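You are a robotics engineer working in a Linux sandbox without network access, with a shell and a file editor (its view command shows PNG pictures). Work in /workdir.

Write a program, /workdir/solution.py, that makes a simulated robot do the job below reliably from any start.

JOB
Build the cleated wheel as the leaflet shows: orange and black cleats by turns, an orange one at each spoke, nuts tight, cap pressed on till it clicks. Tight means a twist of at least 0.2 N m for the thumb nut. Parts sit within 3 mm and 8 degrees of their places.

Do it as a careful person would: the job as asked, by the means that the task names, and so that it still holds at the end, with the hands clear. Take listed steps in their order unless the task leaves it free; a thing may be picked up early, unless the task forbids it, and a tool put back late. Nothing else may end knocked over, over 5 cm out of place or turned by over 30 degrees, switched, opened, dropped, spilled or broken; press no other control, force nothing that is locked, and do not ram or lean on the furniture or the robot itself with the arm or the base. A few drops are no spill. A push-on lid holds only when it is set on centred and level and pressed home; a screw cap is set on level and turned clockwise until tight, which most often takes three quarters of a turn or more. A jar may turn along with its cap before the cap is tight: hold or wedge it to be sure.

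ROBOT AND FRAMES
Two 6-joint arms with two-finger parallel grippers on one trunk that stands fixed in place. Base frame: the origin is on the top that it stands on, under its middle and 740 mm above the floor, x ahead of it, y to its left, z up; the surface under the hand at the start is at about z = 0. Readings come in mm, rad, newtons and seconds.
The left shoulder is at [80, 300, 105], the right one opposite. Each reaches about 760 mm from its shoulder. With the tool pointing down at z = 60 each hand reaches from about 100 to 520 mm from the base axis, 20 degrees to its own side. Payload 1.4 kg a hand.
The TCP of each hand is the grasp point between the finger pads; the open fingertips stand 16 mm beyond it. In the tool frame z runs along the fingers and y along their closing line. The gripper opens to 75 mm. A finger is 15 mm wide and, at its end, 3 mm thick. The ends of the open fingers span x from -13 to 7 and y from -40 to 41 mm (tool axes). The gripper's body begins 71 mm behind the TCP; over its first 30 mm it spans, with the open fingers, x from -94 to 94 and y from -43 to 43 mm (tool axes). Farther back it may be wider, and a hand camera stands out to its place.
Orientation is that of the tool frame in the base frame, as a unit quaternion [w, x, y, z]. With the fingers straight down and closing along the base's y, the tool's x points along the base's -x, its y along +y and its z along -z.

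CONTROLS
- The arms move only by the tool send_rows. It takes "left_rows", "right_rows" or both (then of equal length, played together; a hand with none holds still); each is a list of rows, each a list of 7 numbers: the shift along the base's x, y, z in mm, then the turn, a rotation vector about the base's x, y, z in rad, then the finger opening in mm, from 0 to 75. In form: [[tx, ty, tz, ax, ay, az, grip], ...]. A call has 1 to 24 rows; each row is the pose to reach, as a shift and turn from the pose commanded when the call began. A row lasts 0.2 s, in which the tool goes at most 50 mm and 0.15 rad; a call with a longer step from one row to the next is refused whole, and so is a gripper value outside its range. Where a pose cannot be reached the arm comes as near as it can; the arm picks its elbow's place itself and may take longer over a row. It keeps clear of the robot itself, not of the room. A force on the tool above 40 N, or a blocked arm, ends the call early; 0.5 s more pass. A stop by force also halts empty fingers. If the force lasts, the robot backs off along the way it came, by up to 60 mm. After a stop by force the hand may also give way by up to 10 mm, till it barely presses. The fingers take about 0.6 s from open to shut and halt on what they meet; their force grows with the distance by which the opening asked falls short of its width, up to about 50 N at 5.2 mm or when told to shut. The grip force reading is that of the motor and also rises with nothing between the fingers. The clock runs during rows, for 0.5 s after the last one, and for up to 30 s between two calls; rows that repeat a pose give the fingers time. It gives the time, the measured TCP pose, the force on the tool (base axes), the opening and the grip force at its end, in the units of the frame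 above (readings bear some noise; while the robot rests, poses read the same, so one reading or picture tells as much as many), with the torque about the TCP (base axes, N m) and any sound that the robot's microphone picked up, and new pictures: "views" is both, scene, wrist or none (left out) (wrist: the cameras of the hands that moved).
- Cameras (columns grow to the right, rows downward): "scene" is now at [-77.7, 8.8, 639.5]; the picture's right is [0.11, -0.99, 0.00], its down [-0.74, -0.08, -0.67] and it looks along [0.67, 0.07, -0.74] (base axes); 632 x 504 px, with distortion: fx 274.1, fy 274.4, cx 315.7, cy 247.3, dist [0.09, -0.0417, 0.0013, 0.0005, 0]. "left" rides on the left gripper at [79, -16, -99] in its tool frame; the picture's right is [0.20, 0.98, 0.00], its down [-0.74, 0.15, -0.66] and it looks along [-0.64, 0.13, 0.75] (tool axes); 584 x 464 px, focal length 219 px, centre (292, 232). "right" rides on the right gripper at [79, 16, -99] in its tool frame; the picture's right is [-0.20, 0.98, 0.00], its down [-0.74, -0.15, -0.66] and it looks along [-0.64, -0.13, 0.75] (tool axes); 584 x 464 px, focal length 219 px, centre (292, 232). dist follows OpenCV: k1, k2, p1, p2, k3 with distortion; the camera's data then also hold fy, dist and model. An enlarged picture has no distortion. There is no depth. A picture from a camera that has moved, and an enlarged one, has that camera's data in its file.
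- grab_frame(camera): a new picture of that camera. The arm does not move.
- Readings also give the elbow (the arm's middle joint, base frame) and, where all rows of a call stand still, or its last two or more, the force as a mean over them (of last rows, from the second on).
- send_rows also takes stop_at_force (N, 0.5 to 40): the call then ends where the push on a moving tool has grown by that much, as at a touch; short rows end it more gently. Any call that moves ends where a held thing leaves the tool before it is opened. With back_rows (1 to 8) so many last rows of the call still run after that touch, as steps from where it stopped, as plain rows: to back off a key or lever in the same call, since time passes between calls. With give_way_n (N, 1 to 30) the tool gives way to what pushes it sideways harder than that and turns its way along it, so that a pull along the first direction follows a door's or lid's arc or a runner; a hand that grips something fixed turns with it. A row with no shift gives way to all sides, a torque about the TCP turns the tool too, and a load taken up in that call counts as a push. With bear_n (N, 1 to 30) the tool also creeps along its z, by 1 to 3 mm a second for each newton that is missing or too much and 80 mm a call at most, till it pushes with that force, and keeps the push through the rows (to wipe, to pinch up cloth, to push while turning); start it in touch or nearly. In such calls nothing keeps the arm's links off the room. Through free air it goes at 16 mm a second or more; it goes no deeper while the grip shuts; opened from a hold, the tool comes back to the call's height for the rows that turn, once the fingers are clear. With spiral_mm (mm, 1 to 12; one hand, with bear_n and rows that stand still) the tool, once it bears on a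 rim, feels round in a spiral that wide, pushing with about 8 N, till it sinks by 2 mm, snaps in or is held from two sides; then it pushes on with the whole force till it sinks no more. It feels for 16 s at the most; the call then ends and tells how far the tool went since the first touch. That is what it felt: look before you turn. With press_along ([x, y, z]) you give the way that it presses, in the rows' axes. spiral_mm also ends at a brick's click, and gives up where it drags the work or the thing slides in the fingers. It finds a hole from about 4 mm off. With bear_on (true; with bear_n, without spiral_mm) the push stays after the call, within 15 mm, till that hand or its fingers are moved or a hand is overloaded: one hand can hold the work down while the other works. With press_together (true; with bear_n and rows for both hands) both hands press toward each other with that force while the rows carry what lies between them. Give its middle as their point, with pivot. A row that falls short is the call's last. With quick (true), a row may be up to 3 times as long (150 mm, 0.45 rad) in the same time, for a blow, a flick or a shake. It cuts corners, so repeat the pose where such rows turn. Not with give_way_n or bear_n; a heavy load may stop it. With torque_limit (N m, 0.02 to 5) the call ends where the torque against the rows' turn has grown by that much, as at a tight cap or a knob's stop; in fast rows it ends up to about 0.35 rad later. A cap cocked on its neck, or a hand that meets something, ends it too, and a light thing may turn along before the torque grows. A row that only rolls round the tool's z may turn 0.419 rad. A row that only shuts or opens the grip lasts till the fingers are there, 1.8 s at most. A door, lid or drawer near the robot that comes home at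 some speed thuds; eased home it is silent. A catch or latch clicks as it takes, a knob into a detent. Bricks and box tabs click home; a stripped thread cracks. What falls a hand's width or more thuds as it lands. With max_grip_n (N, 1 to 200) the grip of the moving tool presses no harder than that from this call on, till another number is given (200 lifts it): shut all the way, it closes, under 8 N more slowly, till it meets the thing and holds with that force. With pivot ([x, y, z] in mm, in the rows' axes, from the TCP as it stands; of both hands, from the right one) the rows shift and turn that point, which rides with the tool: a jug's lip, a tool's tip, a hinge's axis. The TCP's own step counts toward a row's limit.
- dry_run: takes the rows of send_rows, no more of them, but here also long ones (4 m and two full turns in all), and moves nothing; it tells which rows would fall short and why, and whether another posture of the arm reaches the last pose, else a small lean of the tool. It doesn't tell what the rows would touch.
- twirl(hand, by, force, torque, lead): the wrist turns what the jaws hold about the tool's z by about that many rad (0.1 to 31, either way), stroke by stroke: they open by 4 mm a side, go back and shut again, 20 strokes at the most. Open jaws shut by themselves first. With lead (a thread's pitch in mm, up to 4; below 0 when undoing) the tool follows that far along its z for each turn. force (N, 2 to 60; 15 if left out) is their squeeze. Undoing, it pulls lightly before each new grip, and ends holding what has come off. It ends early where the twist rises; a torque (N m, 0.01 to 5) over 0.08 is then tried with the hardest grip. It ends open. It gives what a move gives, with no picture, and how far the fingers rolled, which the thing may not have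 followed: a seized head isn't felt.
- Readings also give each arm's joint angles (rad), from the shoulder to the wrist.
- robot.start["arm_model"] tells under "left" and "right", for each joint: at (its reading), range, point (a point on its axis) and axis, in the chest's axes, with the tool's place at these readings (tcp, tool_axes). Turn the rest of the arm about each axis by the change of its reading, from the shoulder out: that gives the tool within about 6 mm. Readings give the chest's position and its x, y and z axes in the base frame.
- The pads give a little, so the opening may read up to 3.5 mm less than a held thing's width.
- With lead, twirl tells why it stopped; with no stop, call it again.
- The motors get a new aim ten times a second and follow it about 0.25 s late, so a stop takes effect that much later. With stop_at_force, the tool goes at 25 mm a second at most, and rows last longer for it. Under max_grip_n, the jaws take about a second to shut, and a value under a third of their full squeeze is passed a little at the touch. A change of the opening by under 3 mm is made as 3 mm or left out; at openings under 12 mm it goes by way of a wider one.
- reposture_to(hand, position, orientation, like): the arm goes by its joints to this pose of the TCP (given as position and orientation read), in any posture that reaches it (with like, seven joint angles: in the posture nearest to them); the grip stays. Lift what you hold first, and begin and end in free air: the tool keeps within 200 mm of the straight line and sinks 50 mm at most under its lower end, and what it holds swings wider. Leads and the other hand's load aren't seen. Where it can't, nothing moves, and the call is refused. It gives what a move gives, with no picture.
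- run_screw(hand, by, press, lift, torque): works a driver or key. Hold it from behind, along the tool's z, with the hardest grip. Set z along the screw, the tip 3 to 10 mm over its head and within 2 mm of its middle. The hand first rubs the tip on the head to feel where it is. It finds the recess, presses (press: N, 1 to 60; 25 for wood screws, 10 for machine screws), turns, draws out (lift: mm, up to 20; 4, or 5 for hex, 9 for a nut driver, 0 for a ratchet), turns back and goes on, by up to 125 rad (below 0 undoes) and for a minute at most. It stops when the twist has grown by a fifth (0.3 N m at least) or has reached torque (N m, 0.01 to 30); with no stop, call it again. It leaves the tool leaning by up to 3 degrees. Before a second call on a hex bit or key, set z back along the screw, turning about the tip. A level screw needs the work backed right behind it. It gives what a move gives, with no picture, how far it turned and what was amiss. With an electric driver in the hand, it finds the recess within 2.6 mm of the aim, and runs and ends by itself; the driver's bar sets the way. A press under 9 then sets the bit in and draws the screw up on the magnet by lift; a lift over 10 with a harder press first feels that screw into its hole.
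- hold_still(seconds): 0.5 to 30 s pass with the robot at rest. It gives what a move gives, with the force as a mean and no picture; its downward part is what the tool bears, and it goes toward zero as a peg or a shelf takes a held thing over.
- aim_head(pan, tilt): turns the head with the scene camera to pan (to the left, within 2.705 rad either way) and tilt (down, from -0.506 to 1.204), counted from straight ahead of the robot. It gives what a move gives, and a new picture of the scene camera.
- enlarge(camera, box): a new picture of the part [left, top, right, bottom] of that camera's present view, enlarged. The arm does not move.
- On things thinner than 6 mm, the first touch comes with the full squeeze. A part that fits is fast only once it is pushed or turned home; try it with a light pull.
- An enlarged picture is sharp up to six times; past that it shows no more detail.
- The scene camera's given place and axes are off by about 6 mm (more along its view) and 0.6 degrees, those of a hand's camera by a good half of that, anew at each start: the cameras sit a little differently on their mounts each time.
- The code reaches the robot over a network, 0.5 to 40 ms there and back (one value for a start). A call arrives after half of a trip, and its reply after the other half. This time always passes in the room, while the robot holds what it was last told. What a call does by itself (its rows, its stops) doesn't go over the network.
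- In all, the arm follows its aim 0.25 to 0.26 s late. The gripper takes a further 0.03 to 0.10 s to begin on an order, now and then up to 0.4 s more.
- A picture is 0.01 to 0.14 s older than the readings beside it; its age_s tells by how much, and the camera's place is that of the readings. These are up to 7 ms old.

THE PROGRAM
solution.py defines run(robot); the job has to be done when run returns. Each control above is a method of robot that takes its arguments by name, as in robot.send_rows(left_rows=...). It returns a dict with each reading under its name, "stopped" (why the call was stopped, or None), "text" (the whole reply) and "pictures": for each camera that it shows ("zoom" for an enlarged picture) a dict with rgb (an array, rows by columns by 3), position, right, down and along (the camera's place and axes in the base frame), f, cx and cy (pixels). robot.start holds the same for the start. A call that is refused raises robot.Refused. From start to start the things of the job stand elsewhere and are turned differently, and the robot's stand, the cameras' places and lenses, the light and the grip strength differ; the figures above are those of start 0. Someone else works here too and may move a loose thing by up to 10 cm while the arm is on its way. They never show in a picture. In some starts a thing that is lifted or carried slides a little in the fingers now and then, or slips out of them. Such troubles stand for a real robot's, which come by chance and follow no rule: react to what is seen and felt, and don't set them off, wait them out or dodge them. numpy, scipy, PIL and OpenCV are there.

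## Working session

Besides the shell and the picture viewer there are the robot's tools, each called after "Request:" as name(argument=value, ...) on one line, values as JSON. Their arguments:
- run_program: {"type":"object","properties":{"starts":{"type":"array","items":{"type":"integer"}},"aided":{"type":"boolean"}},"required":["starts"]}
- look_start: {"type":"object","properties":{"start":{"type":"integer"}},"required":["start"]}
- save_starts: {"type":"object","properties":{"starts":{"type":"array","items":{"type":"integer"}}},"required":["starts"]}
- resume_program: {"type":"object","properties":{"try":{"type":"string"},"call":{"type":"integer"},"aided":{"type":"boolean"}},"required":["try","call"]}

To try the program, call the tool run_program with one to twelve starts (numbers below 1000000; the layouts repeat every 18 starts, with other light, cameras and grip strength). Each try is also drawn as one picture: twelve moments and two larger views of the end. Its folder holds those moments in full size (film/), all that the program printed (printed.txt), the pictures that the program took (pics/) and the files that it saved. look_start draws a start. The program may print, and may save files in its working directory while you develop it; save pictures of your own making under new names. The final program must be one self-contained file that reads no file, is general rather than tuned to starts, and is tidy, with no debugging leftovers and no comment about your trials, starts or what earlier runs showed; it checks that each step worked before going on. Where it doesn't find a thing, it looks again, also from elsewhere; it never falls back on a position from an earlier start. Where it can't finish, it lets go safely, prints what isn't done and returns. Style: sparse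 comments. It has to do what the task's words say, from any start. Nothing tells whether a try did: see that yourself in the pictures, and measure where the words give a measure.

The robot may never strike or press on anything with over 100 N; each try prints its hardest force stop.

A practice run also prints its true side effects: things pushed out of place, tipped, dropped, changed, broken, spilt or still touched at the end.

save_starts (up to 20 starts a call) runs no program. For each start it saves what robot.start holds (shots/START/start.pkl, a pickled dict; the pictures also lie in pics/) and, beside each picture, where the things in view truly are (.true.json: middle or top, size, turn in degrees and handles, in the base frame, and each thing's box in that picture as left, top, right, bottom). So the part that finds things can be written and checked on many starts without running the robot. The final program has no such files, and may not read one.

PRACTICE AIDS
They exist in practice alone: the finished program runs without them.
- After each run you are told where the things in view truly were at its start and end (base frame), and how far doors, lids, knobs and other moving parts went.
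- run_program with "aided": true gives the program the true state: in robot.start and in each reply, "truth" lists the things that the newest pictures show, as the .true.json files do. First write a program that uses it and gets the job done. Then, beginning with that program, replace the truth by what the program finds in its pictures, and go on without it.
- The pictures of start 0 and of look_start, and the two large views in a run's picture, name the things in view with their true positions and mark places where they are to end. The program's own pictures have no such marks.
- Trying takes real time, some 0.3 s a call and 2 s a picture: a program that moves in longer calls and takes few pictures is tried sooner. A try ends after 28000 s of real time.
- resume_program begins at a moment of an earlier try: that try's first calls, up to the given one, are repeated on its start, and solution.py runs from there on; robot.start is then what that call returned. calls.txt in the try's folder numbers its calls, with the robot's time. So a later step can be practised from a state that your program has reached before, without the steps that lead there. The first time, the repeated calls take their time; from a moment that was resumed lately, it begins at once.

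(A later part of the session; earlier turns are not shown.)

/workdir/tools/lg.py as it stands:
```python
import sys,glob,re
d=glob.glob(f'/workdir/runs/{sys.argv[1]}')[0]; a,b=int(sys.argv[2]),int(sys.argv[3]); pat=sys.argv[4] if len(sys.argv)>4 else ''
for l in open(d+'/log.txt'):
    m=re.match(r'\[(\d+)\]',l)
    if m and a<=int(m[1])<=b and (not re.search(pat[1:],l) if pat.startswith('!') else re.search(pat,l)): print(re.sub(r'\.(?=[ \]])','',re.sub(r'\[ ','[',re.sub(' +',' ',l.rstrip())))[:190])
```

```bash
cd /workdir; cat p/8_job.py
```

```text
# ---------------------------------------------------------------- the job

NUDGED = np.array([8, 8, 0, 0, 0, 0.1])
SLIPPED = np.array([2.5, 2.5, 3, 0.07, 0.07, 0.1])
RAISED = np.array([0, 0, 10, 0, 0, 0])
GRIPPED = [0.7, 0.7, 0.4, 0.012, 0.012, 0.03]
SEATED = [0.4, 0.4, 0.3, 0.003, 0.003, 0.01]
FINGER_ROOM = 14
REGRIP_COST = 2.0
FLEX = 0.45  # mm by which the readings overstate the travel, per newton
TIGHT = 0.24  # N m, with the wrist's own friction


class Seat:
    """Where a part belongs on its holder.

    over, entry and release are heights above that place: to come in at, to first meet the holder at, to let go at.
    """

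    def __init__(self, holder, T, over, entry, release=0.0, push_fit=False):
        self.holder, self.local = holder, T
        self.over, self.entry, self.release, self.push_fit = over, entry, release, push_fit

    def at(self, x=None):
        return self.holder.at(x) @ self.local


class Planner(Workspace):
    """Chooses arms and grips, and places on the table to change them at."""

    def effort(self, arm, part, tools, widths, heights, least_room=0.05, graze=0):
        """The cost of tool poses at a part, each also raised by the heights; infinite where they won't do."""
        tilt = np.arccos(np.clip(-tools[..., 2, 2], -1, 1))
        cost, solids = np.full(tilt.shape, np.inf), self.solids(part)
        downward = np.argwhere(tilt < 1.1)
        q, room = arm.solve(up(heights)[:, None] @ tools[tuple(downward.T)])
        room = room.min(0)
        reachable = np.flatnonzero(room > least_room)
        for first in range(0, len(reachable), 500):
            n = reachable[first:first + 500]
            i = tuple(downward[n].T)
            fingers, hand = self.clearance(arm, q[0, n], widths[i[-1]] + FINGER_ROOM, solids)
            strain = 0.06 / room[n] + 1 / np.maximum(fingers, 0.5) + 6 / np.maximum(hand, 3) + tilt[i] * (0.5 + 2 * tilt[i])
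            own = np.min([self.clearance(arm, postures[n], 75, arm.guarded()) for postures in q], (0, 1))
            across = np.maximum(norm(tools[i][:, :3, 3] - arm.base, axis=1) - 400, 0) * (tools[i][:, 0, 3] < arm.base[0] + 20)
            strain += np.maximum(10 - own, 0) ** 2 / 60 + across / 30 + arm.dread(q[0, n])
            cost[i] = np.where((fingers > -graze) & (hand > 4), strain + (fingers < 0) * (5 - 2 * fingers), np.inf)
        return cost

    def strain(self, arm, part, holds, poses, heights, **limits):
        """The cost per pose of the part, symmetry and hold."""
        tools = np.reshape(poses, (-1, 1, 1, 4, 4)) @ part.shape.symmetry[:, None] @ holds.poses
        return self.effort(arm, part, tools, holds.widths, heights, **limits)

    def picking(self, part, poses, graze=0):
        """The cost per arm, pose, symmetry and grip. The open fingers may brush things by graze."""
        return np.array([self.strain(arm, part, part.shape.grips, poses, [0, 15], graze=graze) for arm in self.arms])

    def seating(self, arm, part, holds, seat, **limits):
        low_camera = 20 * np.maximum(-(part.shape.symmetry[:, None] @ holds.poses)[..., 2, 0] - 0.72, 0)
        return self.strain(arm, part, holds, seat.at(), [seat.release, seat.over], **limits)[0] + low_camera

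    def finishing(self, part, seat):
        """The cost per arm and grip of going straight to the seat."""
        grips = part.shape.grips
        return np.array([self.seating(arm, part, grips, seat).min(0) + grips.costs for arm in self.arms])

    def rests(self, part):
        """Poses for the part on free places of the table, handy for either arm or for both."""
        points = GRID[::6, ::6].reshape(-1, 3)
        edge = (self.table_half - abs(apply(inv(self.table), points)[:, :2])).min(1)
        gap = np.minimum(distances(points + Z, self.solids(part, -1000), 130), edge)
        far = np.array([abs(norm((points - arm.base)[:, :2], axis=1) - 300) for arm in self.arms])
        chosen = []
        for cost in [far.max(0)] * 3 + [far[0], far[1]] * 3:
            cost = np.where(gap > part.shape.reach + 15, cost - 2 * gap, np.inf)
            if np.isfinite(cost).any():
                chosen.append(shift(points[cost.argmin()]) @ turn(Z, angles(12))[:, None] @ np.array(part.shape.rests))
                gap[norm(points - points[cost.argmin()], axis=1) < 70] = 0
        return np.reshape(chosen, (-1, 4, 4))

    def outlook(self, part, seat, rests):
        """The cost of finishing by way of the rests: per arm and grip when held, and per rest."""
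        at_rest = self.picking(part, rests).min(2)
        held = direct = self.finishing(part, seat)
        for _ in range(4):
            resting = (at_rest + held[:, None]).min((0, 2)) + REGRIP_COST
            held = np.minimum(direct, (at_rest + resting[:, None]).min(1, initial=np.inf) + part.shape.grips.costs)
        return held, resting

    def outward(self, T):
        return unit((T[:3, 3] - self.nearest_arm(T[:3, 3]).base) * (1, 1, 0))

    def ways_in(self, arm, part, T, opening):
        """Clear ways to a tool pose as a far and a near offset: from above, or from the side to get under the wheel."""
        side = unit(np.cross(Z, T[:3, 1]))
        above = [(50 * Z + k * self.outward(T), 20 * Z) for k in (0, 20, 40)]
        for way in above + [(50 * Z + k * side, 10 * Z + k * side) for k in both_ways(25, 45)]:
            q = np.array([arm.reach(shift(offset) @ T) for offset in dense([*way, 0 * Z], 3)])
            gaps = np.minimum(*self.clearance(arm, q, opening, self.solids(part)))
            if gaps.min() > min(gaps[-1], 3) - 1.5:
                yield way

    def admitted(self, part, holds, cost, onward=()):
        """The cheapest arm, hold, width and way in that the robot's own guard admits, with the onward shifts."""
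        for a, s, k in sorted(np.argwhere(np.isfinite(cost)), key=lambda i: cost[tuple(i)])[:300]:
            arm, hold = self.arms[a], part.shape.symmetry[s] @ holds.poses[k]
            T = part.at() @ hold
            for way in self.ways_in(arm, part, T, holds.widths[k] + FINGER_ROOM):
                self.make_room(arm, [arm.reach(T)])
                if not arm.may_take(T):
                    break
                if all(arm.may_take(shift(offset) @ T) for offset in (*way, *onward)):
                    self.note('PLAN', part.shape.name, cost[a, s, k].round(2), arm.name, k, np.degrees(np.arccos(-0.999999 * hold[2, 2])).round(), np.round(way).ravel())
                    return arm, hold, holds.widths[k], way
        raise Trouble(f'no way to get at the {part.shape.name}')

    def choose_grip(self, part, seat):
        picking = self.picking(part, part.at(), 5)[:, 0]
        direct = picking + self.finishing(part, seat)[:, None]
        with contextlib.suppress(Trouble):
            return self.admitted(part, part.shape.grips, np.where(direct < picking.min() + REGRIP_COST + 1, direct, np.inf))
        return self.admitted(part, part.shape.grips, picking + self.outlook(part, seat, self.rests(part))[0][:, None])

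    @staticmethod
    def behind(part, yaw):
        """Holds that put the shut fingers, or one of the open ones, close behind a part. Their flat sides cost least."""
        holds, sides = Holds(), []
        for side, pad, askew in itertools.product((0, 1, -1), (5, 11, 15), angles(12)):
            holds.add(part.middle(), 75 * abs(side), [yaw + askew], range(-60, 61, 12), pad, cost=3 * abs(np.sin(askew)))
            sides += [side] * (len(holds.poses) - len(sides))
        back = shift(np.outer(np.arange(12, part.shape.reach + 25, 3), -turn(Z, yaw)[:3, 1]))
        poses = inv(part.at()) @ back[:, None] @ holds.poses @ shift(np.outer(sides, 39 * Y))
        gaps = distances(apply(poses, finger_balls(holds.widths)), part.shape.solids) - np.tile(FINGER_BALLS[:, 3], 2)
        clear = gaps.min(2) > 4
        holds.poses = poses[clear.argmax(0), range(len(sides))]
        holds.widths -= FINGER_ROOM
        holds.costs[~clear.any(0)] = np.inf
        return holds

    def choose_shove(self, part):
        """A shift that frees a part, and a hold to push it with."""
        body, options = apply(part.at(), part.shape.body), []
        for yaw in angles(24):
            path = np.outer(np.arange(0, 121, 10), turn(Z, yaw)[:3, 1])
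            gaps = distances(body + path[:, None], self.solids(part, -1000)).min(1)
            ends = [n for n in (4, 6, 12) if gaps[:n + 1].min() > min(gaps[0], 0) - 4]
            if not ends:
                continue
            holds = self.behind(part, yaw)
            tools = shift(path[:ends[-1] + 1:2, None]) @ part.at() @ holds.poses
            efforts = np.array([self.effort(arm, part, tools, holds.widths, [0, 15], graze=3) for arm in self.arms])
            for n in ends:
                cost = efforts[:, :n // 2 + 1].max(1, keepdims=True) + holds.costs + abs(n - 6) - gaps[n] / 15
                cost += np.maximum(min(gaps[0], 5) - gaps[:n + 1], 0).sum()
                cost += min(self.picking(part, shift(path[n - 1]) @ part.at()).min(), 30)
                options.append((cost, holds, path[2:n + 1:2]))
        for cost, holds, path in sorted(options, key=lambda option: option[0].min()):
            with contextlib.suppress(Trouble):
                return path[-1], *self.admitted(part, holds, np.where(cost < cost.min() + 4, cost, np.inf), path)
        raise Trouble(f'no way to get at the {part.shape.name}')

    def choose_place(self, arm, part, seat, regrip):
        """Where the held part goes next: a pose on the table, or None for its seat."""
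        hold = Holds([inv(arm.holding())])
        hold.widths += arm.reading('opening') - 4
        cost, place = self.seating(arm, part, hold, seat, least_room=0.02), None
        if regrip or np.isinf(cost.min()):
            rests = self.rests(part)
            cost = self.strain(arm, part, hold, rests, [3, 15])[..., 0] + self.outlook(part, seat, rests)[1][:, None]
            if not np.isfinite(cost).any():
                raise Trouble(f'no place to set the {part.shape.name} down')
            cost, place = cost[cheapest(cost)[0]], rests[cheapest(cost)[0]]
        part.attach(arm, np.zeros(6), inv(part.shape.symmetry[cost.argmin()]))
        return place

    def choose_pair(self, parts, seats):
        """Matches like parts to their seats and gives the next pair.

        Fallen parts and hard seats come early, parts that are hard to get at late.
        """
        picking = np.array([self.picking(part, part.at()).min((1, 2)) for part in parts])
        finishing = np.array([self.finishing(parts[0], seat) for seat in seats])
        cost = np.minimum((picking[:, None] + finishing).min((2, 3)), 10)
        haste = [part.lost * (200 if norm(part.middle() - self.stand.middle()) < 120 else 20) for part in parts]
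        haste -= 2 * np.minimum(picking.min((1, 2)), 50)
        i, k = max(zip(*linear_sum_assignment(cost)), key=lambda pair: cost[pair] % 10 + haste[pair[0]])
        return parts[i], seats[k]


class Job(Planner):
    def approach(self, arm, T, opening):
        arm.opening = opening
        self.go(arm, arm.reach(T))

    def close_in(self, arm, part, hold, near):
        """Brings the fingers to a part, looking at it on the way."""
        for offset in (near, 0 * Z):
            if not self.look(arm.eye, part, part.in_own_axes(NUDGED)) and not (part.lost and len(arm.mishaps) > 2):
                part.lose()
                raise Trouble(f'the {part.shape.name} is not where it was')
            T = shift(offset) @ part.at() @ hold
            arm.glide(T)
            if (arm.at() - T)[2, 3] > 8:
                part.lose()
                raise Trouble(f'something is in the way to the {part.shape.name}')

    def pick(self, part, arm, grip, width, way):
        rooms = FINGER_ROOM - np.array([0, 3, 6])
        gaps = self.clearance(arm, np.tile(arm.reach(part.at() @ grip), (3, 1)), width + rooms, self.solids(part, -100))[0]
        self.approach(arm, shift(way[0]) @ part.at() @ grip, width + rooms[np.minimum(gaps, 2).argmax()])
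        if part.parent is self.rack:
            self.look(arm.eye, self.rack, NUDGED)
        self.close_in(arm, part, grip, way[1])
        self.look(arm.eye, part)
        arm.creep(part.at() @ grip, 10 * Z, 1.5)
        arm.grip(0)
        self.note('PICK', width, gaps, arm.reading('opening'))
        if abs(arm.reading('opening') - width + 1.2) > 3.5:
            part.lose()
            raise Trouble(f'missed the {part.shape.name}')
        part.attach(arm, GRIPPED)
        part.local = shift(-Y * (part.local @ grip)[1, 3]) @ part.local
        arm.held = part
        self.draw_out(arm, part)
        self.lift(arm, 1.2 * way[0] - way[1] * (1, 1, 0))
        self.look(arm.eye, part, SLIPPED)

    def draw_out(self, arm, part):
        """Brings the fingers, and a fallen part in them, out from under the wheel."""
        P = arm.balls(arm.joints(), arm.reading('opening'))[0]
        P = np.vstack([P, apply(part.at(), part.shape.corners)] if arm.held else [P]) - self.stand.at()[:3, 3]
        under = WHEEL_RADIUS + 4 - norm(P[P[:, 2] < DISC_TOP, :2], axis=1).min(initial=np.inf)
        if under > 0 and P[:, 2].min() < 20 and part.lost:
            arm.glide(shift(under * unit((arm.at() - self.stand.at())[:3, 3] * (1, 1, 0)) + 2 * Z) @ arm.at(), 30)

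    def lift(self, arm, by):
        """Raises the hand, veering off the arm's foot as far as the robot's own guard asks for."""
        outward = self.outward(arm.at())
        for veer in (0, 20 * outward, 45 * outward, 45 * X, 90 * outward):
            goal = shift(by + veer) @ arm.at()
            if "robot's body" not in arm.rehearse([arm.reach(goal)]):
                break
        arm.glide(goal)

    def shove(self, part, by, arm, hold, width, way):
        self.note('SHOVE', by, width, (part.at() @ hold)[:3].round(2).tolist())
        self.approach(arm, shift(way[0]) @ part.at() @ hold, width + FINGER_ROOM)
        self.close_in(arm, part, hold, way[1])
        part.put(shift(by) @ part.at(), np.zeros(6))
        part.lose()
        arm.glide(part.at() @ hold, 30, push=0)

    def let_go(self, arm, T, sigma, holder=None):
        arm.grip(arm.reading('opening') + 11)
        arm.held.put(T, sigma, holder)
        arm.held = None
        arm.glide(up(50) @ arm.at())
        self.belief.fade(arm.slack, 0, SLACK)

    def set_down(self, arm, part, T):
        self.note('SETDOWN', T[:3].round(2).tolist())
        self.go(arm, arm.reach(up(50) @ T @ inv(arm.holding())))
        self.look(arm.eye, part, SLIPPED)
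        arm.carry(up(10) @ T)
        self.look(arm.eye, part, SLIPPED)
        arm.carry(up(-3) @ T, 20, push=0)
        self.let_go(arm, T, np.zeros(6))
        part.lay(T, RESTING)

    def look_at_wheel(self, eye):
        view = self.frame(eye, self.stand, 0)
        for part in (self.stand, self.drum, self.plate):
            if part.seat or part is self.stand:
                self.measure(view, eye, part)

    def miss(self, arm, part, seat, both_eyes=True):
        """Looks how far the held part is from its seat."""
        part.blur([0.15, 0.15, 0.15, 0.003, 0.003, 0.005])
        self.look_at_wheel(arm.eye)
        if not self.look(arm.eye, part, SLIPPED):
            self.look(arm.eye, part, 2.5 * SLIPPED)
        if both_eyes and self.in_sight(self.head.first, self.head, apply(part.at(), part.shape.body), part).mean() > 0.3:
            self.look(self.head, part)
        miss = untwist(part.seen_from(seat)())
        self.note('miss', miss * (1, 1, 1, 1000, 1000, 1000))
        return miss

    def align(self, arm, part, seat, goal, tolerance):
        for n in range(4):
            miss = self.miss(arm, part, seat, n == 0) - np.r_[goal, 0, 0, 0]
            if abs(miss[2]) < 3.5 and norm(miss[:2]) < (1.5 + 0.2 * n) * tolerance:
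                return
            if norm(miss[:3]) > 4 or norm(miss[3:]) > 0.02 or norm(miss[:2]) > 1.5:
                arm.carry(seat.at() @ shift(goal), 40)
            arm.creep(seat.at() @ shift(goal) @ inv(arm.holding()), arm.holding()[:3, 3], tolerance)

    def sink(self, arm, seat, contact, most, wiggle=True):
        """Pushes a part down its seat, harder whenever nothing gives, then wiggling it to and fro.

        contact is the part's pose in the tool.
        """
        def height():
            return (inv(seat.at()) @ arm.at() @ contact)[2, 3]

        force, twists = 0, [0] + [0.2, -0.2, 0.3, -0.3, 0.3, -0.3, 0] * wiggle
        while twists and not arm.snapped and height() > -3 - FLEX * (force + 5):
            before = height()
            goal = seat.at() @ up(before - 6) @ turn(Z, twists[0]) @ inv(contact)
            if not twists[0] or arm.solve(goal)[1] > 0.02 and arm.may_take(goal):
                arm.glide(goal, 20, push=force)
            self.note('SINK', force, height().round(1), arm.reading('contact_force'), len(twists))
            if before - height() < 3:
                if max(arm.reading('contact_force')[2], force - 3) < most:
                    force += 3
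                elif not twists.pop(0):
                    force -= 6
        arm.relax()

    def skirt(self, arm, goal):
        """Leads the tool round the open drum on its way to a pose at the far side."""
        here, there = (np.array([arm.at(), goal])[:, :2, 3] - self.drum.at()[:2, 3]) @ (1, 1j)
        swing = np.angle(here / there)
        via = shift((*polar(125, np.angle(there) + swing / 2) - (there.real, there.imag), 0)) @ goal
        q, room = arm.solve(via[None])
        if abs(swing) > 1.5 and room > 0.05 and min(self.clearance(arm, q, 40, self.solids() + arm.guarded())) > MARGIN:
            with contextlib.suppress(NoWay):
                self.go(arm, q[0])

    def insert(self, arm, part, seat):
        over = seat.at() @ up(seat.over + 10) @ inv(arm.holding())
        if part in self.cleats:
            self.skirt(arm, over)
        self.go(arm, arm.reach(over))
        self.align(arm, part, seat, seat.over * Z, 3)
        caught = max(seat.entry - 12, (seat.entry + seat.release) / 2)
        for attempt in range(8):
            offset = level([polar(0.6 * np.sqrt(max(attempt - 1, 0)), 2.4 * attempt)], 0)[0]
            arm.carry(seat.at() @ shift(offset + (seat.entry + 5) * Z), 40)
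            self.belief.fade(arm.slack, attempt == 0, SLACK)
            self.align(arm, part, seat, offset + (seat.entry + 4.5) * Z, 0.5)
            arm.carry(seat.at() @ shift(offset + (seat.entry - 12) * Z), 20, push=0)
            self.note('PECK', untwist(part.seen_from(seat)()) * (1, 1, 1, 1000, 1000, 1000))
            felt = part.seen_from(seat)()[:3, 3]
            if seat.push_fit and norm(felt[:2]) < 2.2:
                self.sink(arm, seat, arm.holding(), 18)
            elif seat.release + 2 < felt[2] < seat.entry - 6.5:
                arm.carry(seat.at() @ up(seat.release - 4), 30, push=0)
            self.belief.blur(arm.slack, [1.5, 1.5, 2.5, 0.012, 0.012, 0.012])
            miss = self.miss(arm, part, seat)
            if arm.snapped or miss[2] < caught or seat.push_fit and norm(miss[:2]) < 1 and miss[2] < seat.entry - 1:
                break
            if abs(miss[2] - seat.entry) < 3 + 2 * attempt:
                # It stands on the rim, which tells its height and so its depth in the picture.
                on_rim = up(seat.entry - 0.2 - miss[2]) @ twist(miss)
                self.belief.update(part.seen_from(seat), on_rim, covariance([1e3, 1e3, 0.3, 10, 10, 10]))
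                self.note('RIM', untwist(part.seen_from(seat)()) * (1, 1, 1, 1000, 1000, 1000))
        else:
            raise Misfit(f'the {part.shape.name} does not go in')
        part.seat = seat
        self.let_go(arm, seat.local @ up(seat.release * (part.shape is NUT)), SEATED, seat.holder)

    def height(self, part):
        """Looks how high a part stands on its seat."""
        arm = min(self.arms, key=lambda arm: norm(arm.at()[:3, 3] - part.middle()))
        for roll in (None, 0):
            if roll is None or self.face(arm, part.middle(), 200, roll):
                self.look_at_wheel(arm.eye)
                part.blur(RAISED / 5)
                if sum(self.look(eye, part, RAISED) for eye in (arm.eye, self.head)) > 0.45:
                    self.note('SEATED', untwist(part.seen_from(part.seat)()) * (1, 1, 1, 1000, 1000, 1000))
                    return part.seen_from(part.seat)()[2, 3]
        part.lose()
        raise Trouble(f'the {part.shape.name} is not in its place')

    def stroke(self, arm, nut):
        """The postures on the nut along the longest clockwise stroke."""
        T = nut.at() @ turn(Z, -angles(72))
        q, room = arm.solve(T @ NUT.grips.poses[0] @ inv(twist(self.belief.x[arm.slack])))
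        fingers, hand = self.clearance(arm, q, 38, self.solids(nut))
        good = (room > 0.025) & (fingers > 1) & (hand > 10)
        lengths = [np.roll(good, -first).argmin() for first in range(72)]
        return np.roll(q, -np.argmax(lengths), 0)[:max(lengths)]

    def tighten(self, nut):
        """Runs a nut down with a light grip, then turns it with the full grip till the twist shows that it is tight."""
        arm = max(self.arms, key=lambda arm: len(self.stroke(arm, nut)) - norm(nut.middle() - arm.base) / 100)
        q = self.stroke(arm, nut)
        if len(q) < 10:
            raise Trouble('no room to turn a thumb nut')
        grip = inv(nut.at()) @ arm.chain(q[len(q) // 2])[-1]
        self.approach(arm, up(30) @ nut.at() @ grip, 38)
        self.look_at_wheel(arm.eye)
        arm.glide(nut.at() @ grip)
        down = False
        for _ in range(6 + 500 // len(q)):
            q = self.stroke(arm, nut)
            arm.follow(q[abs(q[:, 5] - arm.joints()[5]).argmin()::-1], rate=1.6)
            arm.grip(0, 200 if down else 30)
            twists = []
            for posture in q[1:9 * down]:
                arm.follow([posture], push=0)
                twists.append(arm.reading('moment')[2])
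            self.note('TWISTS', np.array(twists), arm.reading('grip_force'))
            if down and np.mean(twists[-5:]) > TIGHT:
                arm.grip(38)
                arm.glide(up(50) @ arm.at())
                return
            arm.follow(q[8 * down:], push=0, rate=1.6)
            down = arm.reading('moment')[2] > 0.11
            self.note('STROKE', len(q), arm.reading('moment'), nut.seen_from(nut.seat)()[2, 3].round(1))
            nut.local = nut.local @ up(-np.clip(nut.seen_from(nut.seat)()[2, 3], 0, (len(q) - 1) / 72))
            arm.grip(36)
        raise Trouble('a thumb nut does not get tight')

    def press(self, part):
        """Presses a part down its seat with the fingertips."""
        pushes = part.shape.pushes
        cost = np.array([self.strain(arm, part, pushes, part.at(), [5, 10])[0] + pushes.costs for arm in self.arms])
        arm, push, width, _ = self.admitted(part, pushes, cost)
        self.approach(arm, up(25) @ part.at() @ push, width)
        self.look_at_wheel(arm.eye)
        arm.glide(up(6) @ part.at() @ push, 40)
        arm.creep(up(6) @ part.at() @ push, TIP * Z, 0.7)
        stuck = part is self.cap or part is self.bearing and bool(part.seen_from(part.seat)()[2, 3] > 1)
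        self.sink(arm, part.seat, inv(push), 27 if part.seat.push_fit else 7, stuck)
        arm.glide(up(40) @ arm.at())
        arm.grip(50)

    def settle(self, part):
        """Checks a part that was let go on its seat, and brings it home."""
        if part.shape is NUT:
            self.height(part)
            self.tighten(part)
        for presses in range(4):
            if presses:
                self.press(part)
            fast = {CAP: any(arm.snapped for arm in self.arms), BEARING: presses}.get(part.shape, True)
            if self.height(part) < (3 if presses else 2) and fast:
                return
        raise Trouble(f'the {part.shape.name} does not go home')

    def back_off(self, part, seat):
        """Gets the hands clear after a trouble. A part that has left the fingers over its seat may have dropped in."""
        for arm in self.arms:
            arm.mishaps.append(arm.joints())
            if arm.held:
                arm.grip(0)
            if arm.held and arm.reading('opening') < 3:
                arm.held = None
                self.check_seat(part, seat, seat.over + 15) or part.lose()
            if distances(arm.at()[:3, 3], self.solids()) < 65:
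                if not arm.held:
                    arm.grip(arm.reading('opening') + 10)
                self.draw_out(arm, part)
                self.lift(arm, 50 * Z)
                self.belief.fade(arm.slack, 0, SLACK)

    @staticmethod
    def check_seat(part, seat, height):
        """Takes a part that is in line with its seat, below a height, to be on it."""
        T = part.seen_from(seat)() @ part.shape.symmetry
        miss = untwist(T)
        if ((norm(miss[:, :2], axis=1) < 4) & (abs(miss[:, 2]) < height) & (norm(miss[:, 3:], axis=1) < 0.2)).any():
            part.put(seat.local, SEATED, seat.holder)
            part.seat = seat
        return part.seat

    def fetch(self, part, seat):
        """Picks a part up. One that cannot be gripped, or that was missed again and again, is shoved elsewhere first."""
        part.tries, plan = part.tries + 1, None
        if part.tries % 5:
            with contextlib.suppress(Trouble):
                plan = self.choose_grip(part, seat)
        if not plan:
            self.shove(part, *self.choose_shove(part))
            raise Trouble(f'the {part.shape.name} cannot be gripped where it lies')
        self.pick(part, *plan)
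        part.tries = 0

    def bring(self, part, seat, regrip):
        for _ in range(5):
            if part.seat:
                return self.settle(part)
            if part.parent not in self.arms:
                self.fetch(part, seat)
                regrip = False
            place = self.choose_place(part.parent, part, seat, regrip)
            if place is None:
                self.insert(part.parent, part, seat)
            else:
                self.set_down(part.parent, part, place)
        raise Trouble(f'no grip brings the {part.shape.name} to its place')

    def install(self, parts, seats):
        """Puts one of the like parts on one of the seats, and gives these two."""
        for arm in self.arms:
            arm.mishaps.clear()
        (part, seat), reason = self.choose_pair(parts, seats), None
        for attempt in range(14):
            try:
                if attempt:
                    self.back_off(part, seat)
                if not part.found:
                    self.search([part])
                    self.check_seat(part, seat, seat.entry - 5)
                    for knocked in self.parts:
                        if not knocked.found and not knocked.done:
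                            self.locate(knocked, knocked.middle(), 90)
                if attempt and not part.seat and part.parent not in self.arms:
                    part, seat = self.choose_pair(parts, seats)
                self.bring(part, seat, attempt > 1 or isinstance(reason, Misfit))
                return part, seat
            except self.troubles as trouble:
                self.note('TROUBLE', trouble)
                reason = trouble
        self.put_aside(part, seat)
        raise reason

    def put_aside(self, part, seat):
        for _ in range(3):
            with contextlib.suppress(*self.troubles):
                self.back_off(part, seat)
                if part.parent in self.arms:
                    self.set_down(part.parent, part, self.choose_place(part.parent, part, seat, True))
                return

    def steps(self):
        slots = [Seat(self.drum, turn(Z, angle) @ shift(66 * X), 54, 46, 24) for angle in angles(12)]
        return [([self.drum], [Seat(self.stand, up(34), 92, 66.5)]),
                (self.cleats[:6], slots[1::2]),
                (self.cleats[6:], slots[::2]),
                ([self.plate], [Seat(self.stand, up(80), 46, 20.5)]),
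                (self.nuts, [Seat(self.stand, shift((*stud, 84)), 30, 16.5, 6) for stud in STUDS]),
                ([self.bearing], [Seat(self.stand, up(84), 46, 36, push_fit=True)]),
                ([self.cap], [Seat(self.stand, up(110), 20, 9.5, push_fit=True)])]

    def build(self):
        self.survey()
        self.note('CK', self)
        for parts, seats in self.steps():
            while seats:
                part, seat = self.install([part for part in parts if not part.done], seats)
                seats.remove(seat)
                part.done = True
                self.note('CK', self)

    def note(self, *words):
        pass


def run(robot):
    job = Job(robot)
    try:
        job.build()
        print('The wheel is built.')
    except job.troubles as trouble:
        left_over = [part.shape.name for parts, _ in job.steps() for part in parts if not part.done]
        print(f'Gave up: {trouble}. Not done:', ', '.join(left_over))
    for _ in range(3):
        with contextlib.suppress(*job.troubles):
            return job.park_both()
```

```bash
cd /workdir; cat p/7_paths.py; cat tools/cases.py; python3 tools/lg.py runs/079_start237 1205 1310 | cut -c1-200 | head -70
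```

```text
# ---------------------------------------------------------------- getting about

MARGIN = 25.0
GUARD = 20.0  # the robot keeps its arms about this far apart
RESTING = [2.5, 2.5, 0.7, 0.04, 0.04, 0.08]
LOCATED = [1, 1, 1, 0.03, 0.03, 0.04]


class Workspace(Scene):
    """Moves the arms without touching anything."""

    def solids(self, skip=None, floor=-2.0):
        solids = placed(self.known(skip)) + [(up(floor - 1000), (9000, 9000, 1000, 0))]
        robot = inv(self.table)[:3, 3]
        for way in (X, -X, Y, -Y):
            edge = abs(way[:2]) @ self.table_half
            if edge - robot @ way > 300:
                solids.append((self.table @ shift(way * (edge + 2000)), (2000, 2000, 2000, 0)))
        return solids

    def obstacles(self, arm):
        """What a travelling arm keeps off: the solids, the other arm and the layer in which unseen things may lie."""
        other = self.other(arm)
        centres, radii = other.balls(other.joints(), other.opening)
        own = arm.guarded() + [(other.at() @ shift((-44, 0, -45)), (50, 50, 70, GUARD))]
        own += [(shift(centre), (0, 0, r, r + GUARD)) for centre, r in zip(centres, radii) if r > 20]
        return self.solids(floor=30 if self.stand.found else SPINDLE_TOP) + own

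    def other(self, arm):
        return self.arms[arm is self.arms[0]]

    def nearest_arm(self, point):
        return min(self.arms, key=lambda arm: norm(point - arm.base))

    @staticmethod
    def clearance(arm, q, opening, solids, load=np.zeros((0, 3))):
        """How far the fingers with their load, and the rest of the arm, are from the nearest solid, per posture."""
        centres, radii = arm.balls(q, opening)
        upper_arm, fingers = centres[:, -4:], len(load) + 2 * len(FINGER_BALLS)
        centres = np.concatenate([apply(arm.chain(q)[-1], load), centres[:, :-4]], 1)
        gaps = norm(centres[:, :, None] - upper_arm[:, None], axis=3).min(2) - 45
        gaps[:, -4:] = np.inf
        gaps = np.minimum(gaps, distances(centres, solids, 85)) - np.r_[np.zeros(len(load)), radii[:-4]]
        return gaps[:, :fingers].min(1), gaps[:, fingers:].min(1)

    def travel(self, arm, goal):
        start, solids = arm.joints(), self.obstacles(arm)
        load = apply(arm.holding(), arm.held.shape.corners) if arm.held else np.zeros((0, 3))
        opening = max(arm.opening, arm.reading('opening'))

        def drawn_back(q, rise, pull, aside=0):
            T = arm.chain(q)[-1]
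            inward = unit((arm.base - T[:3, 3]) * (1, 1, 0))
            with contextlib.suppress(Trouble):
                return arm.reach(shift(rise * Z + pull * inward + aside * np.cross(Z, inward)) @ T)
            return q

        def batches():
            yield 1, [[]]
            ends = [(drawn_back(start, *way), drawn_back(goal, *way)) for way in lattice((0, 30, 70, 120), (0, 70, 150))]
            yield 1, [vias for a, b in ends for vias in ([a], [b], [a, b])]
            for tolerance in (10, 20, 1000):
                ways = RANDOM.uniform((-20, -100, -60), (250, 250, 60), (50, 2, 3))
                yield tolerance, [[drawn_back(start, *a), drawn_back(goal, *b)] for a, b in ways]

        def judge(vias):
            q = dense([start, *vias, goal], 24)
            gap = np.minimum(*self.clearance(arm, q, opening, solids, load))
            far = np.r_[0, np.cumsum(norm(np.diff(q, axis=0) * (300, 300, 300, 150, 150, 80), axis=1))]
            need = np.minimum(MARGIN, np.minimum(gap[0] + 0.2 * far, gap[-1] + 0.2 * (far[-1] - far)) - 3)
            lack = np.maximum(need - gap, 0).max() if gap.min() > min(gap[0], gap[-1], 8) - 4 else np.inf
            return far[-1] + 100 * lack, lack, vias

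        routes = []
        for tolerance, batch in batches():
            routes = sorted([*routes, *map(judge, batch)], key=lambda route: (route[1] > tolerance, route[0]))
            for _ in range(min(6, sum(lack <= tolerance for _, lack, _ in routes))):
                way = [*routes.pop(0)[2], goal]
                if 'fall short' not in arm.rehearse(way):
                    return arm.follow(way)
        arm.mishaps.append(goal)
        raise NoWay(f'no clear way for the {arm.name} arm')

    def park(self, arm, azimuth=0.0, coming=()):
        """Folds the arm up over its base, facing near the azimuth (outward is positive), clear of the other's postures."""
        other = self.other(arm)
        aside, lean = lattice(np.arange(-1.2, 2.3 - azimuth, 0.2), (0, -0.4, 0.5)).T
        q = np.array([(-azimuth - a, b - 0.35, 1.45 - b, 1.45, np.pi / 2, 0) for a, b in zip(aside, lean)])
        gap = np.minimum(*self.clearance(arm, q, 75, self.obstacles(arm)))
        merit = np.minimum(gap, MARGIN + 3) - abs(aside) - abs(lean)
        for posture in (other.joints(), *coming):
            apart = norm(arm.balls(q, 75)[0][:, :, None] - other.balls(posture, 75)[0], axis=3).min(2)
            merit += 0.05 * np.minimum(apart, 150).sum(1) + 0.3 * np.minimum(apart.min(1), 150)
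        if norm(q[merit.argmax()] - arm.joints()) > 0.25:
            self.travel(arm, q[merit.argmax()])

    def make_room(self, arm, postures=()):
        with contextlib.suppress(Trouble):
            self.park(self.other(arm), 0.3, postures)

    def go(self, arm, goal):
        self.make_room(arm, [goal])
        self.travel(arm, goal)

    def park_both(self, azimuth=0.0):
        for arm in sorted(self.arms, key=lambda arm: arm.at()[2, 3]):
            self.park(arm, azimuth)

    def face(self, arm, point, distance, roll=0.0, slant=(0, 0)):
        """Brings the hand's camera to where it sees a point beyond the fingertips, its sight slanting outward and aside."""
        self.make_room(arm)
        outward = unit((point - arm.base) * (1, 1, 0))
        aside = np.cross(Z, outward)
        leans = np.arange(-0.6, 1.3, 0.2), np.arange(-0.75, 0.8, 0.25)
        lean, side, yaw, factor, squint = lattice(*leans, angles(18), (1, 1.3, 1.7), (0, 0.47, -0.47)).T
        R = (turn(aside, -lean) @ turn(outward, side) @ turn(Z, yaw) @ turn(Y, np.pi))[:, :3, :3]
        ahead = R @ ((-0.34, 0, 0.94) if any(slant) else (-0.23, 0, 0.97))
        rays = (ahead.T * np.cos(squint) + R[..., 1].T * np.sin(squint)).T * (distance * factor)[:, None]
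        q, room = arm.solve(pose(R, point - rays - R @ arm.eye.local[:3, 3]))
        askew = norm(unit(rays) - unit(slant @ np.array([outward, aside]) - Z), axis=1)
        cost = abs(q[:, 5] - roll) + (8 if any(slant) else 2) * askew + 2 * factor + abs(side) + 8 * abs(squint)
        order = np.flatnonzero(room > 0.05)
        if len(order):
            sight = distances(point - rays[order, None] * np.linspace(0.12, 1, 30)[:, None], self.solids(self.stand))
            cost[order] += 3 * (sight.min(1) < 0)
            order = order[np.minimum(*self.clearance(arm, q[order], 75, self.obstacles(arm))) > MARGIN]
        for goal in q[order[np.argsort(cost[order])[:30:10]]]:
            with contextlib.suppress(Trouble):
                arm.opening = 75.0
                self.travel(arm, goal)
                return True
        return False

    def calibrate(self, arm):
        """Learns the arm's errors from views of the stand."""
        for roll in (0, 1.3, -1.3):
            if self.face(arm, self.stand.middle(), 250, roll) and self.look(arm.eye, self.stand):
                self.look(arm.eye, self.stand)
        self.park(arm)

    def shoot(self, eye, point, radius):
        view = eye.zoom(point, radius)
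        self.measure(view, eye, self.stand)
        self.measure(view, eye, self.rack, NUDGED)
        balls = [ball for arm in self.arms for ball in zip(*arm.balls(arm.joints(), arm.reading('opening')))]
        return Shot(view, eye.at(), [(shift(at), (0, 0, r, r)) for at, r in balls if norm(at - eye.at()[:3, 3]) > 80])

    def scan(self, point, radius):
        """Pictures of a place from the head and from all round. Parts that they do not show in place count as lost."""
        arm, shots = self.nearest_arm(point), [self.shoot(self.head, point, radius)]
        for slant in ((0, 0.65), (0.7, 0), (0, -0.65), (-0.3, 0)):
            if self.face(arm, point, 145 + radius, 0, slant):
                shots.append(self.shoot(arm.eye, point, radius))
        for shot in shots:
            shot.furnish(self.known())
        for part in self.parts:
            if part.found and not part.seat and not part.shape.big and norm(part.middle() - point) < radius + 15:
                seen = sum(shot.sees(apply(part.at(), part.shape.body))[2].sum() for shot in shots)
                if seen > 60 and fit_all(part.shape, part.at(), shots)[0] < 0.28:
                    self.note('KNOCKED', part.shape.name, part.middle().round())
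                    part.lose()
        return shots

    def locate(self, part, point, radius):
        """Finds the pose of a part that lies anyhow within a radius of a point."""
        shots, hints = [], []
        for least in (0.15, 0.25):
            shots += self.scan(point, radius)
            for shot in shots:
                shot.furnish(self.known())
            merit, support, T = Hull(part.shape, shots, self.known(), point, radius).best(hints)
            self.note('HULL', part.shape, shots, point, radius, merit, support, T)
            if merit < least:
                return
            point, radius, hints = apply(T, part.shape.middle)[0], part.shape.reach + 25, [T]
        if support > 0.42:
            part.put(inv(self.stand.at()) @ T, LOCATED, self.stand)
            part.found = True

    def find_fallen(self, part, eye, view, tried, farthest):
        shape, camera = BEARING if part.shape is BLACK else part.shape, eye.at()
        colour = shape.colours[0][0]
        pattern = [(colour, 10, np.vstack([circle(shape.reach * share) for share in (0.15, 0.9 if shape.big else 0.4)])),
                   ('not ' + colour, 10, circle(shape.reach + 14))]
        points = []
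        for T in spots(view, camera, pattern, [0], self.open_view(view, eye, lookalikes(shape) + [ORANGE, NUT, CAP]), 2):
            ray = np.linspace(T[:3, 3] + 10 * Z, camera[:3, 3], 150)[:100]
            points.append(ray[self.in_sight(view, eye, ray).argmax()])
        for point in points:
            likely = point[2] < 140 and norm(point - part.middle()) < farthest
            if likely and not part.found and sum(norm(point - other) < 25 for other in tried) < 2:
                tried.append(point)
                self.locate(part, point, part.shape.reach + 35)

    def search(self, parts):
        """Looks for parts with the head, round where they were lost, and then wherever the table has been seen least."""
        within = (abs(apply(inv(self.table), GRID)[..., :2]) < self.table_half - 40).all(2)
        likely = np.exp(-norm(GRID - (parts[0] if parts[0].lost else self.stand).middle(), axis=2) / 400)
        unseen = likely * within * (np.min([norm(GRID - arm.base, axis=2) for arm in self.arms], 0) < 550)
        behind, beside, _ = np.moveaxis(apply(inv(self.leaflet.at()), GRID), -1, 0)
        unseen[(behind > 0) & (abs(beside) < 220) & self.leaflet.found] = 0
        unseen[distances(GRID + Z, self.solids(floor=-100)) < 5] = 0
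        tried = []
        for azimuth, haunts in [(0, parts[:1]), (1.0, [self.rack, self.stand])] + [(None, [])] * 16:
            if all(part.found for part in parts):
                return
            eyes = [self.head]
            if azimuth is None:
                point = GRID[cheapest(-cv2.GaussianBlur(unseen, (0, 0), 8) * (unseen > 0))]
                unseen[norm(GRID - point, axis=2) < 80] *= 0.3
                arm = self.nearest_arm(point)
                eyes = [arm.eye, self.head] * (self.face(arm, point, 280) or self.face(arm, point, 170))
            else:
                self.park_both(azimuth)
            for eye in eyes:
                view = eye.whole()
                unseen *= 1 - 0.7 * overhead(view, eye.at(), self.open_view(view, eye, SHAPES), 10)
                for part in parts:
                    if not part.found and (part.shape.big or not part.lost):
                        self.find(part, eye, view)
                    if not part.found and part.lost:
                        self.find_fallen(part, eye, view, tried, 350 if haunts and part.shape is BLACK else np.inf)
            for haunt in haunts:
                if parts[0].lost and not parts[0].found:
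                    self.locate(parts[0], np.r_[haunt.middle()[:2], 20], 115)
        if not all(part.found for part in parts):
            raise Trouble('cannot find the ' + ', '.join(part.shape.name for part in parts if not part.found))

    def survey(self):
        for part in (self.leaflet, *self.nuts):
            self.find(part, self.head, self.head.first)
        self.park_both()
        self.find(self.leaflet, self.head, self.head.whole())
        self.search([self.leaflet, self.stand, self.drum])
        for arm in self.arms:
            self.calibrate(arm)
        self.search(self.parts[3:10])
import sys,glob,pickle,os; sys.path.insert(0,'/workdir/tools')
from load import load
S=load()
import numpy as np,cv2
np.set_printoptions(precision=2,suppress=True,linewidth=200)
SH={v.name:v for v in vars(S).values() if isinstance(v,S.Shape)}
def restore(path):
    class U(pickle.Unpickler):
        def persistent_load(s,i): return None if i=='ROB' else SH[i]
    return U(open(path,'rb')).load()[0]
def cases(pat='056_*'):
    for f in sorted(glob.glob(f'/workdir/runs/{pat}/data/*.pkl')):
        c=pickle.load(open(f,'rb')); c['dir']=os.path.dirname(os.path.dirname(f)); c['name']=c['dir'].split('start')[1]+'/'+os.path.basename(f)[:-4]; yield c
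def grid(ims,cols,scale,out='/workdir/tmp/a.png'):
    ims=[cv2.resize(np.clip(i,0,255).astype('u1'),(int(584*scale),int(464*scale)),interpolation=cv2.INTER_AREA) for i in ims]
    ims+=[ims[0]*0]*(-len(ims)%cols)
    cv2.imwrite(out,np.vstack([np.hstack(ims[k:k+cols]) for k in range(0,len(ims),cols)])[...,::-1])Traceback (most recent call last):
  File "/workdir/tools/lg.py", line 2, in <module>
    d=glob.glob(f'/workdir/runs/{sys.argv[1]}')[0]; a,b=int(sys.argv[2]),int(sys.argv[3]); pat=sys.argv[4] if len(sys.argv)>4 else ''
      ~~~~~~~~~~~~~~~~~~~~~~~~~~~~~~~~~~~~~~~~~^^^
IndexError: list index out of range
```

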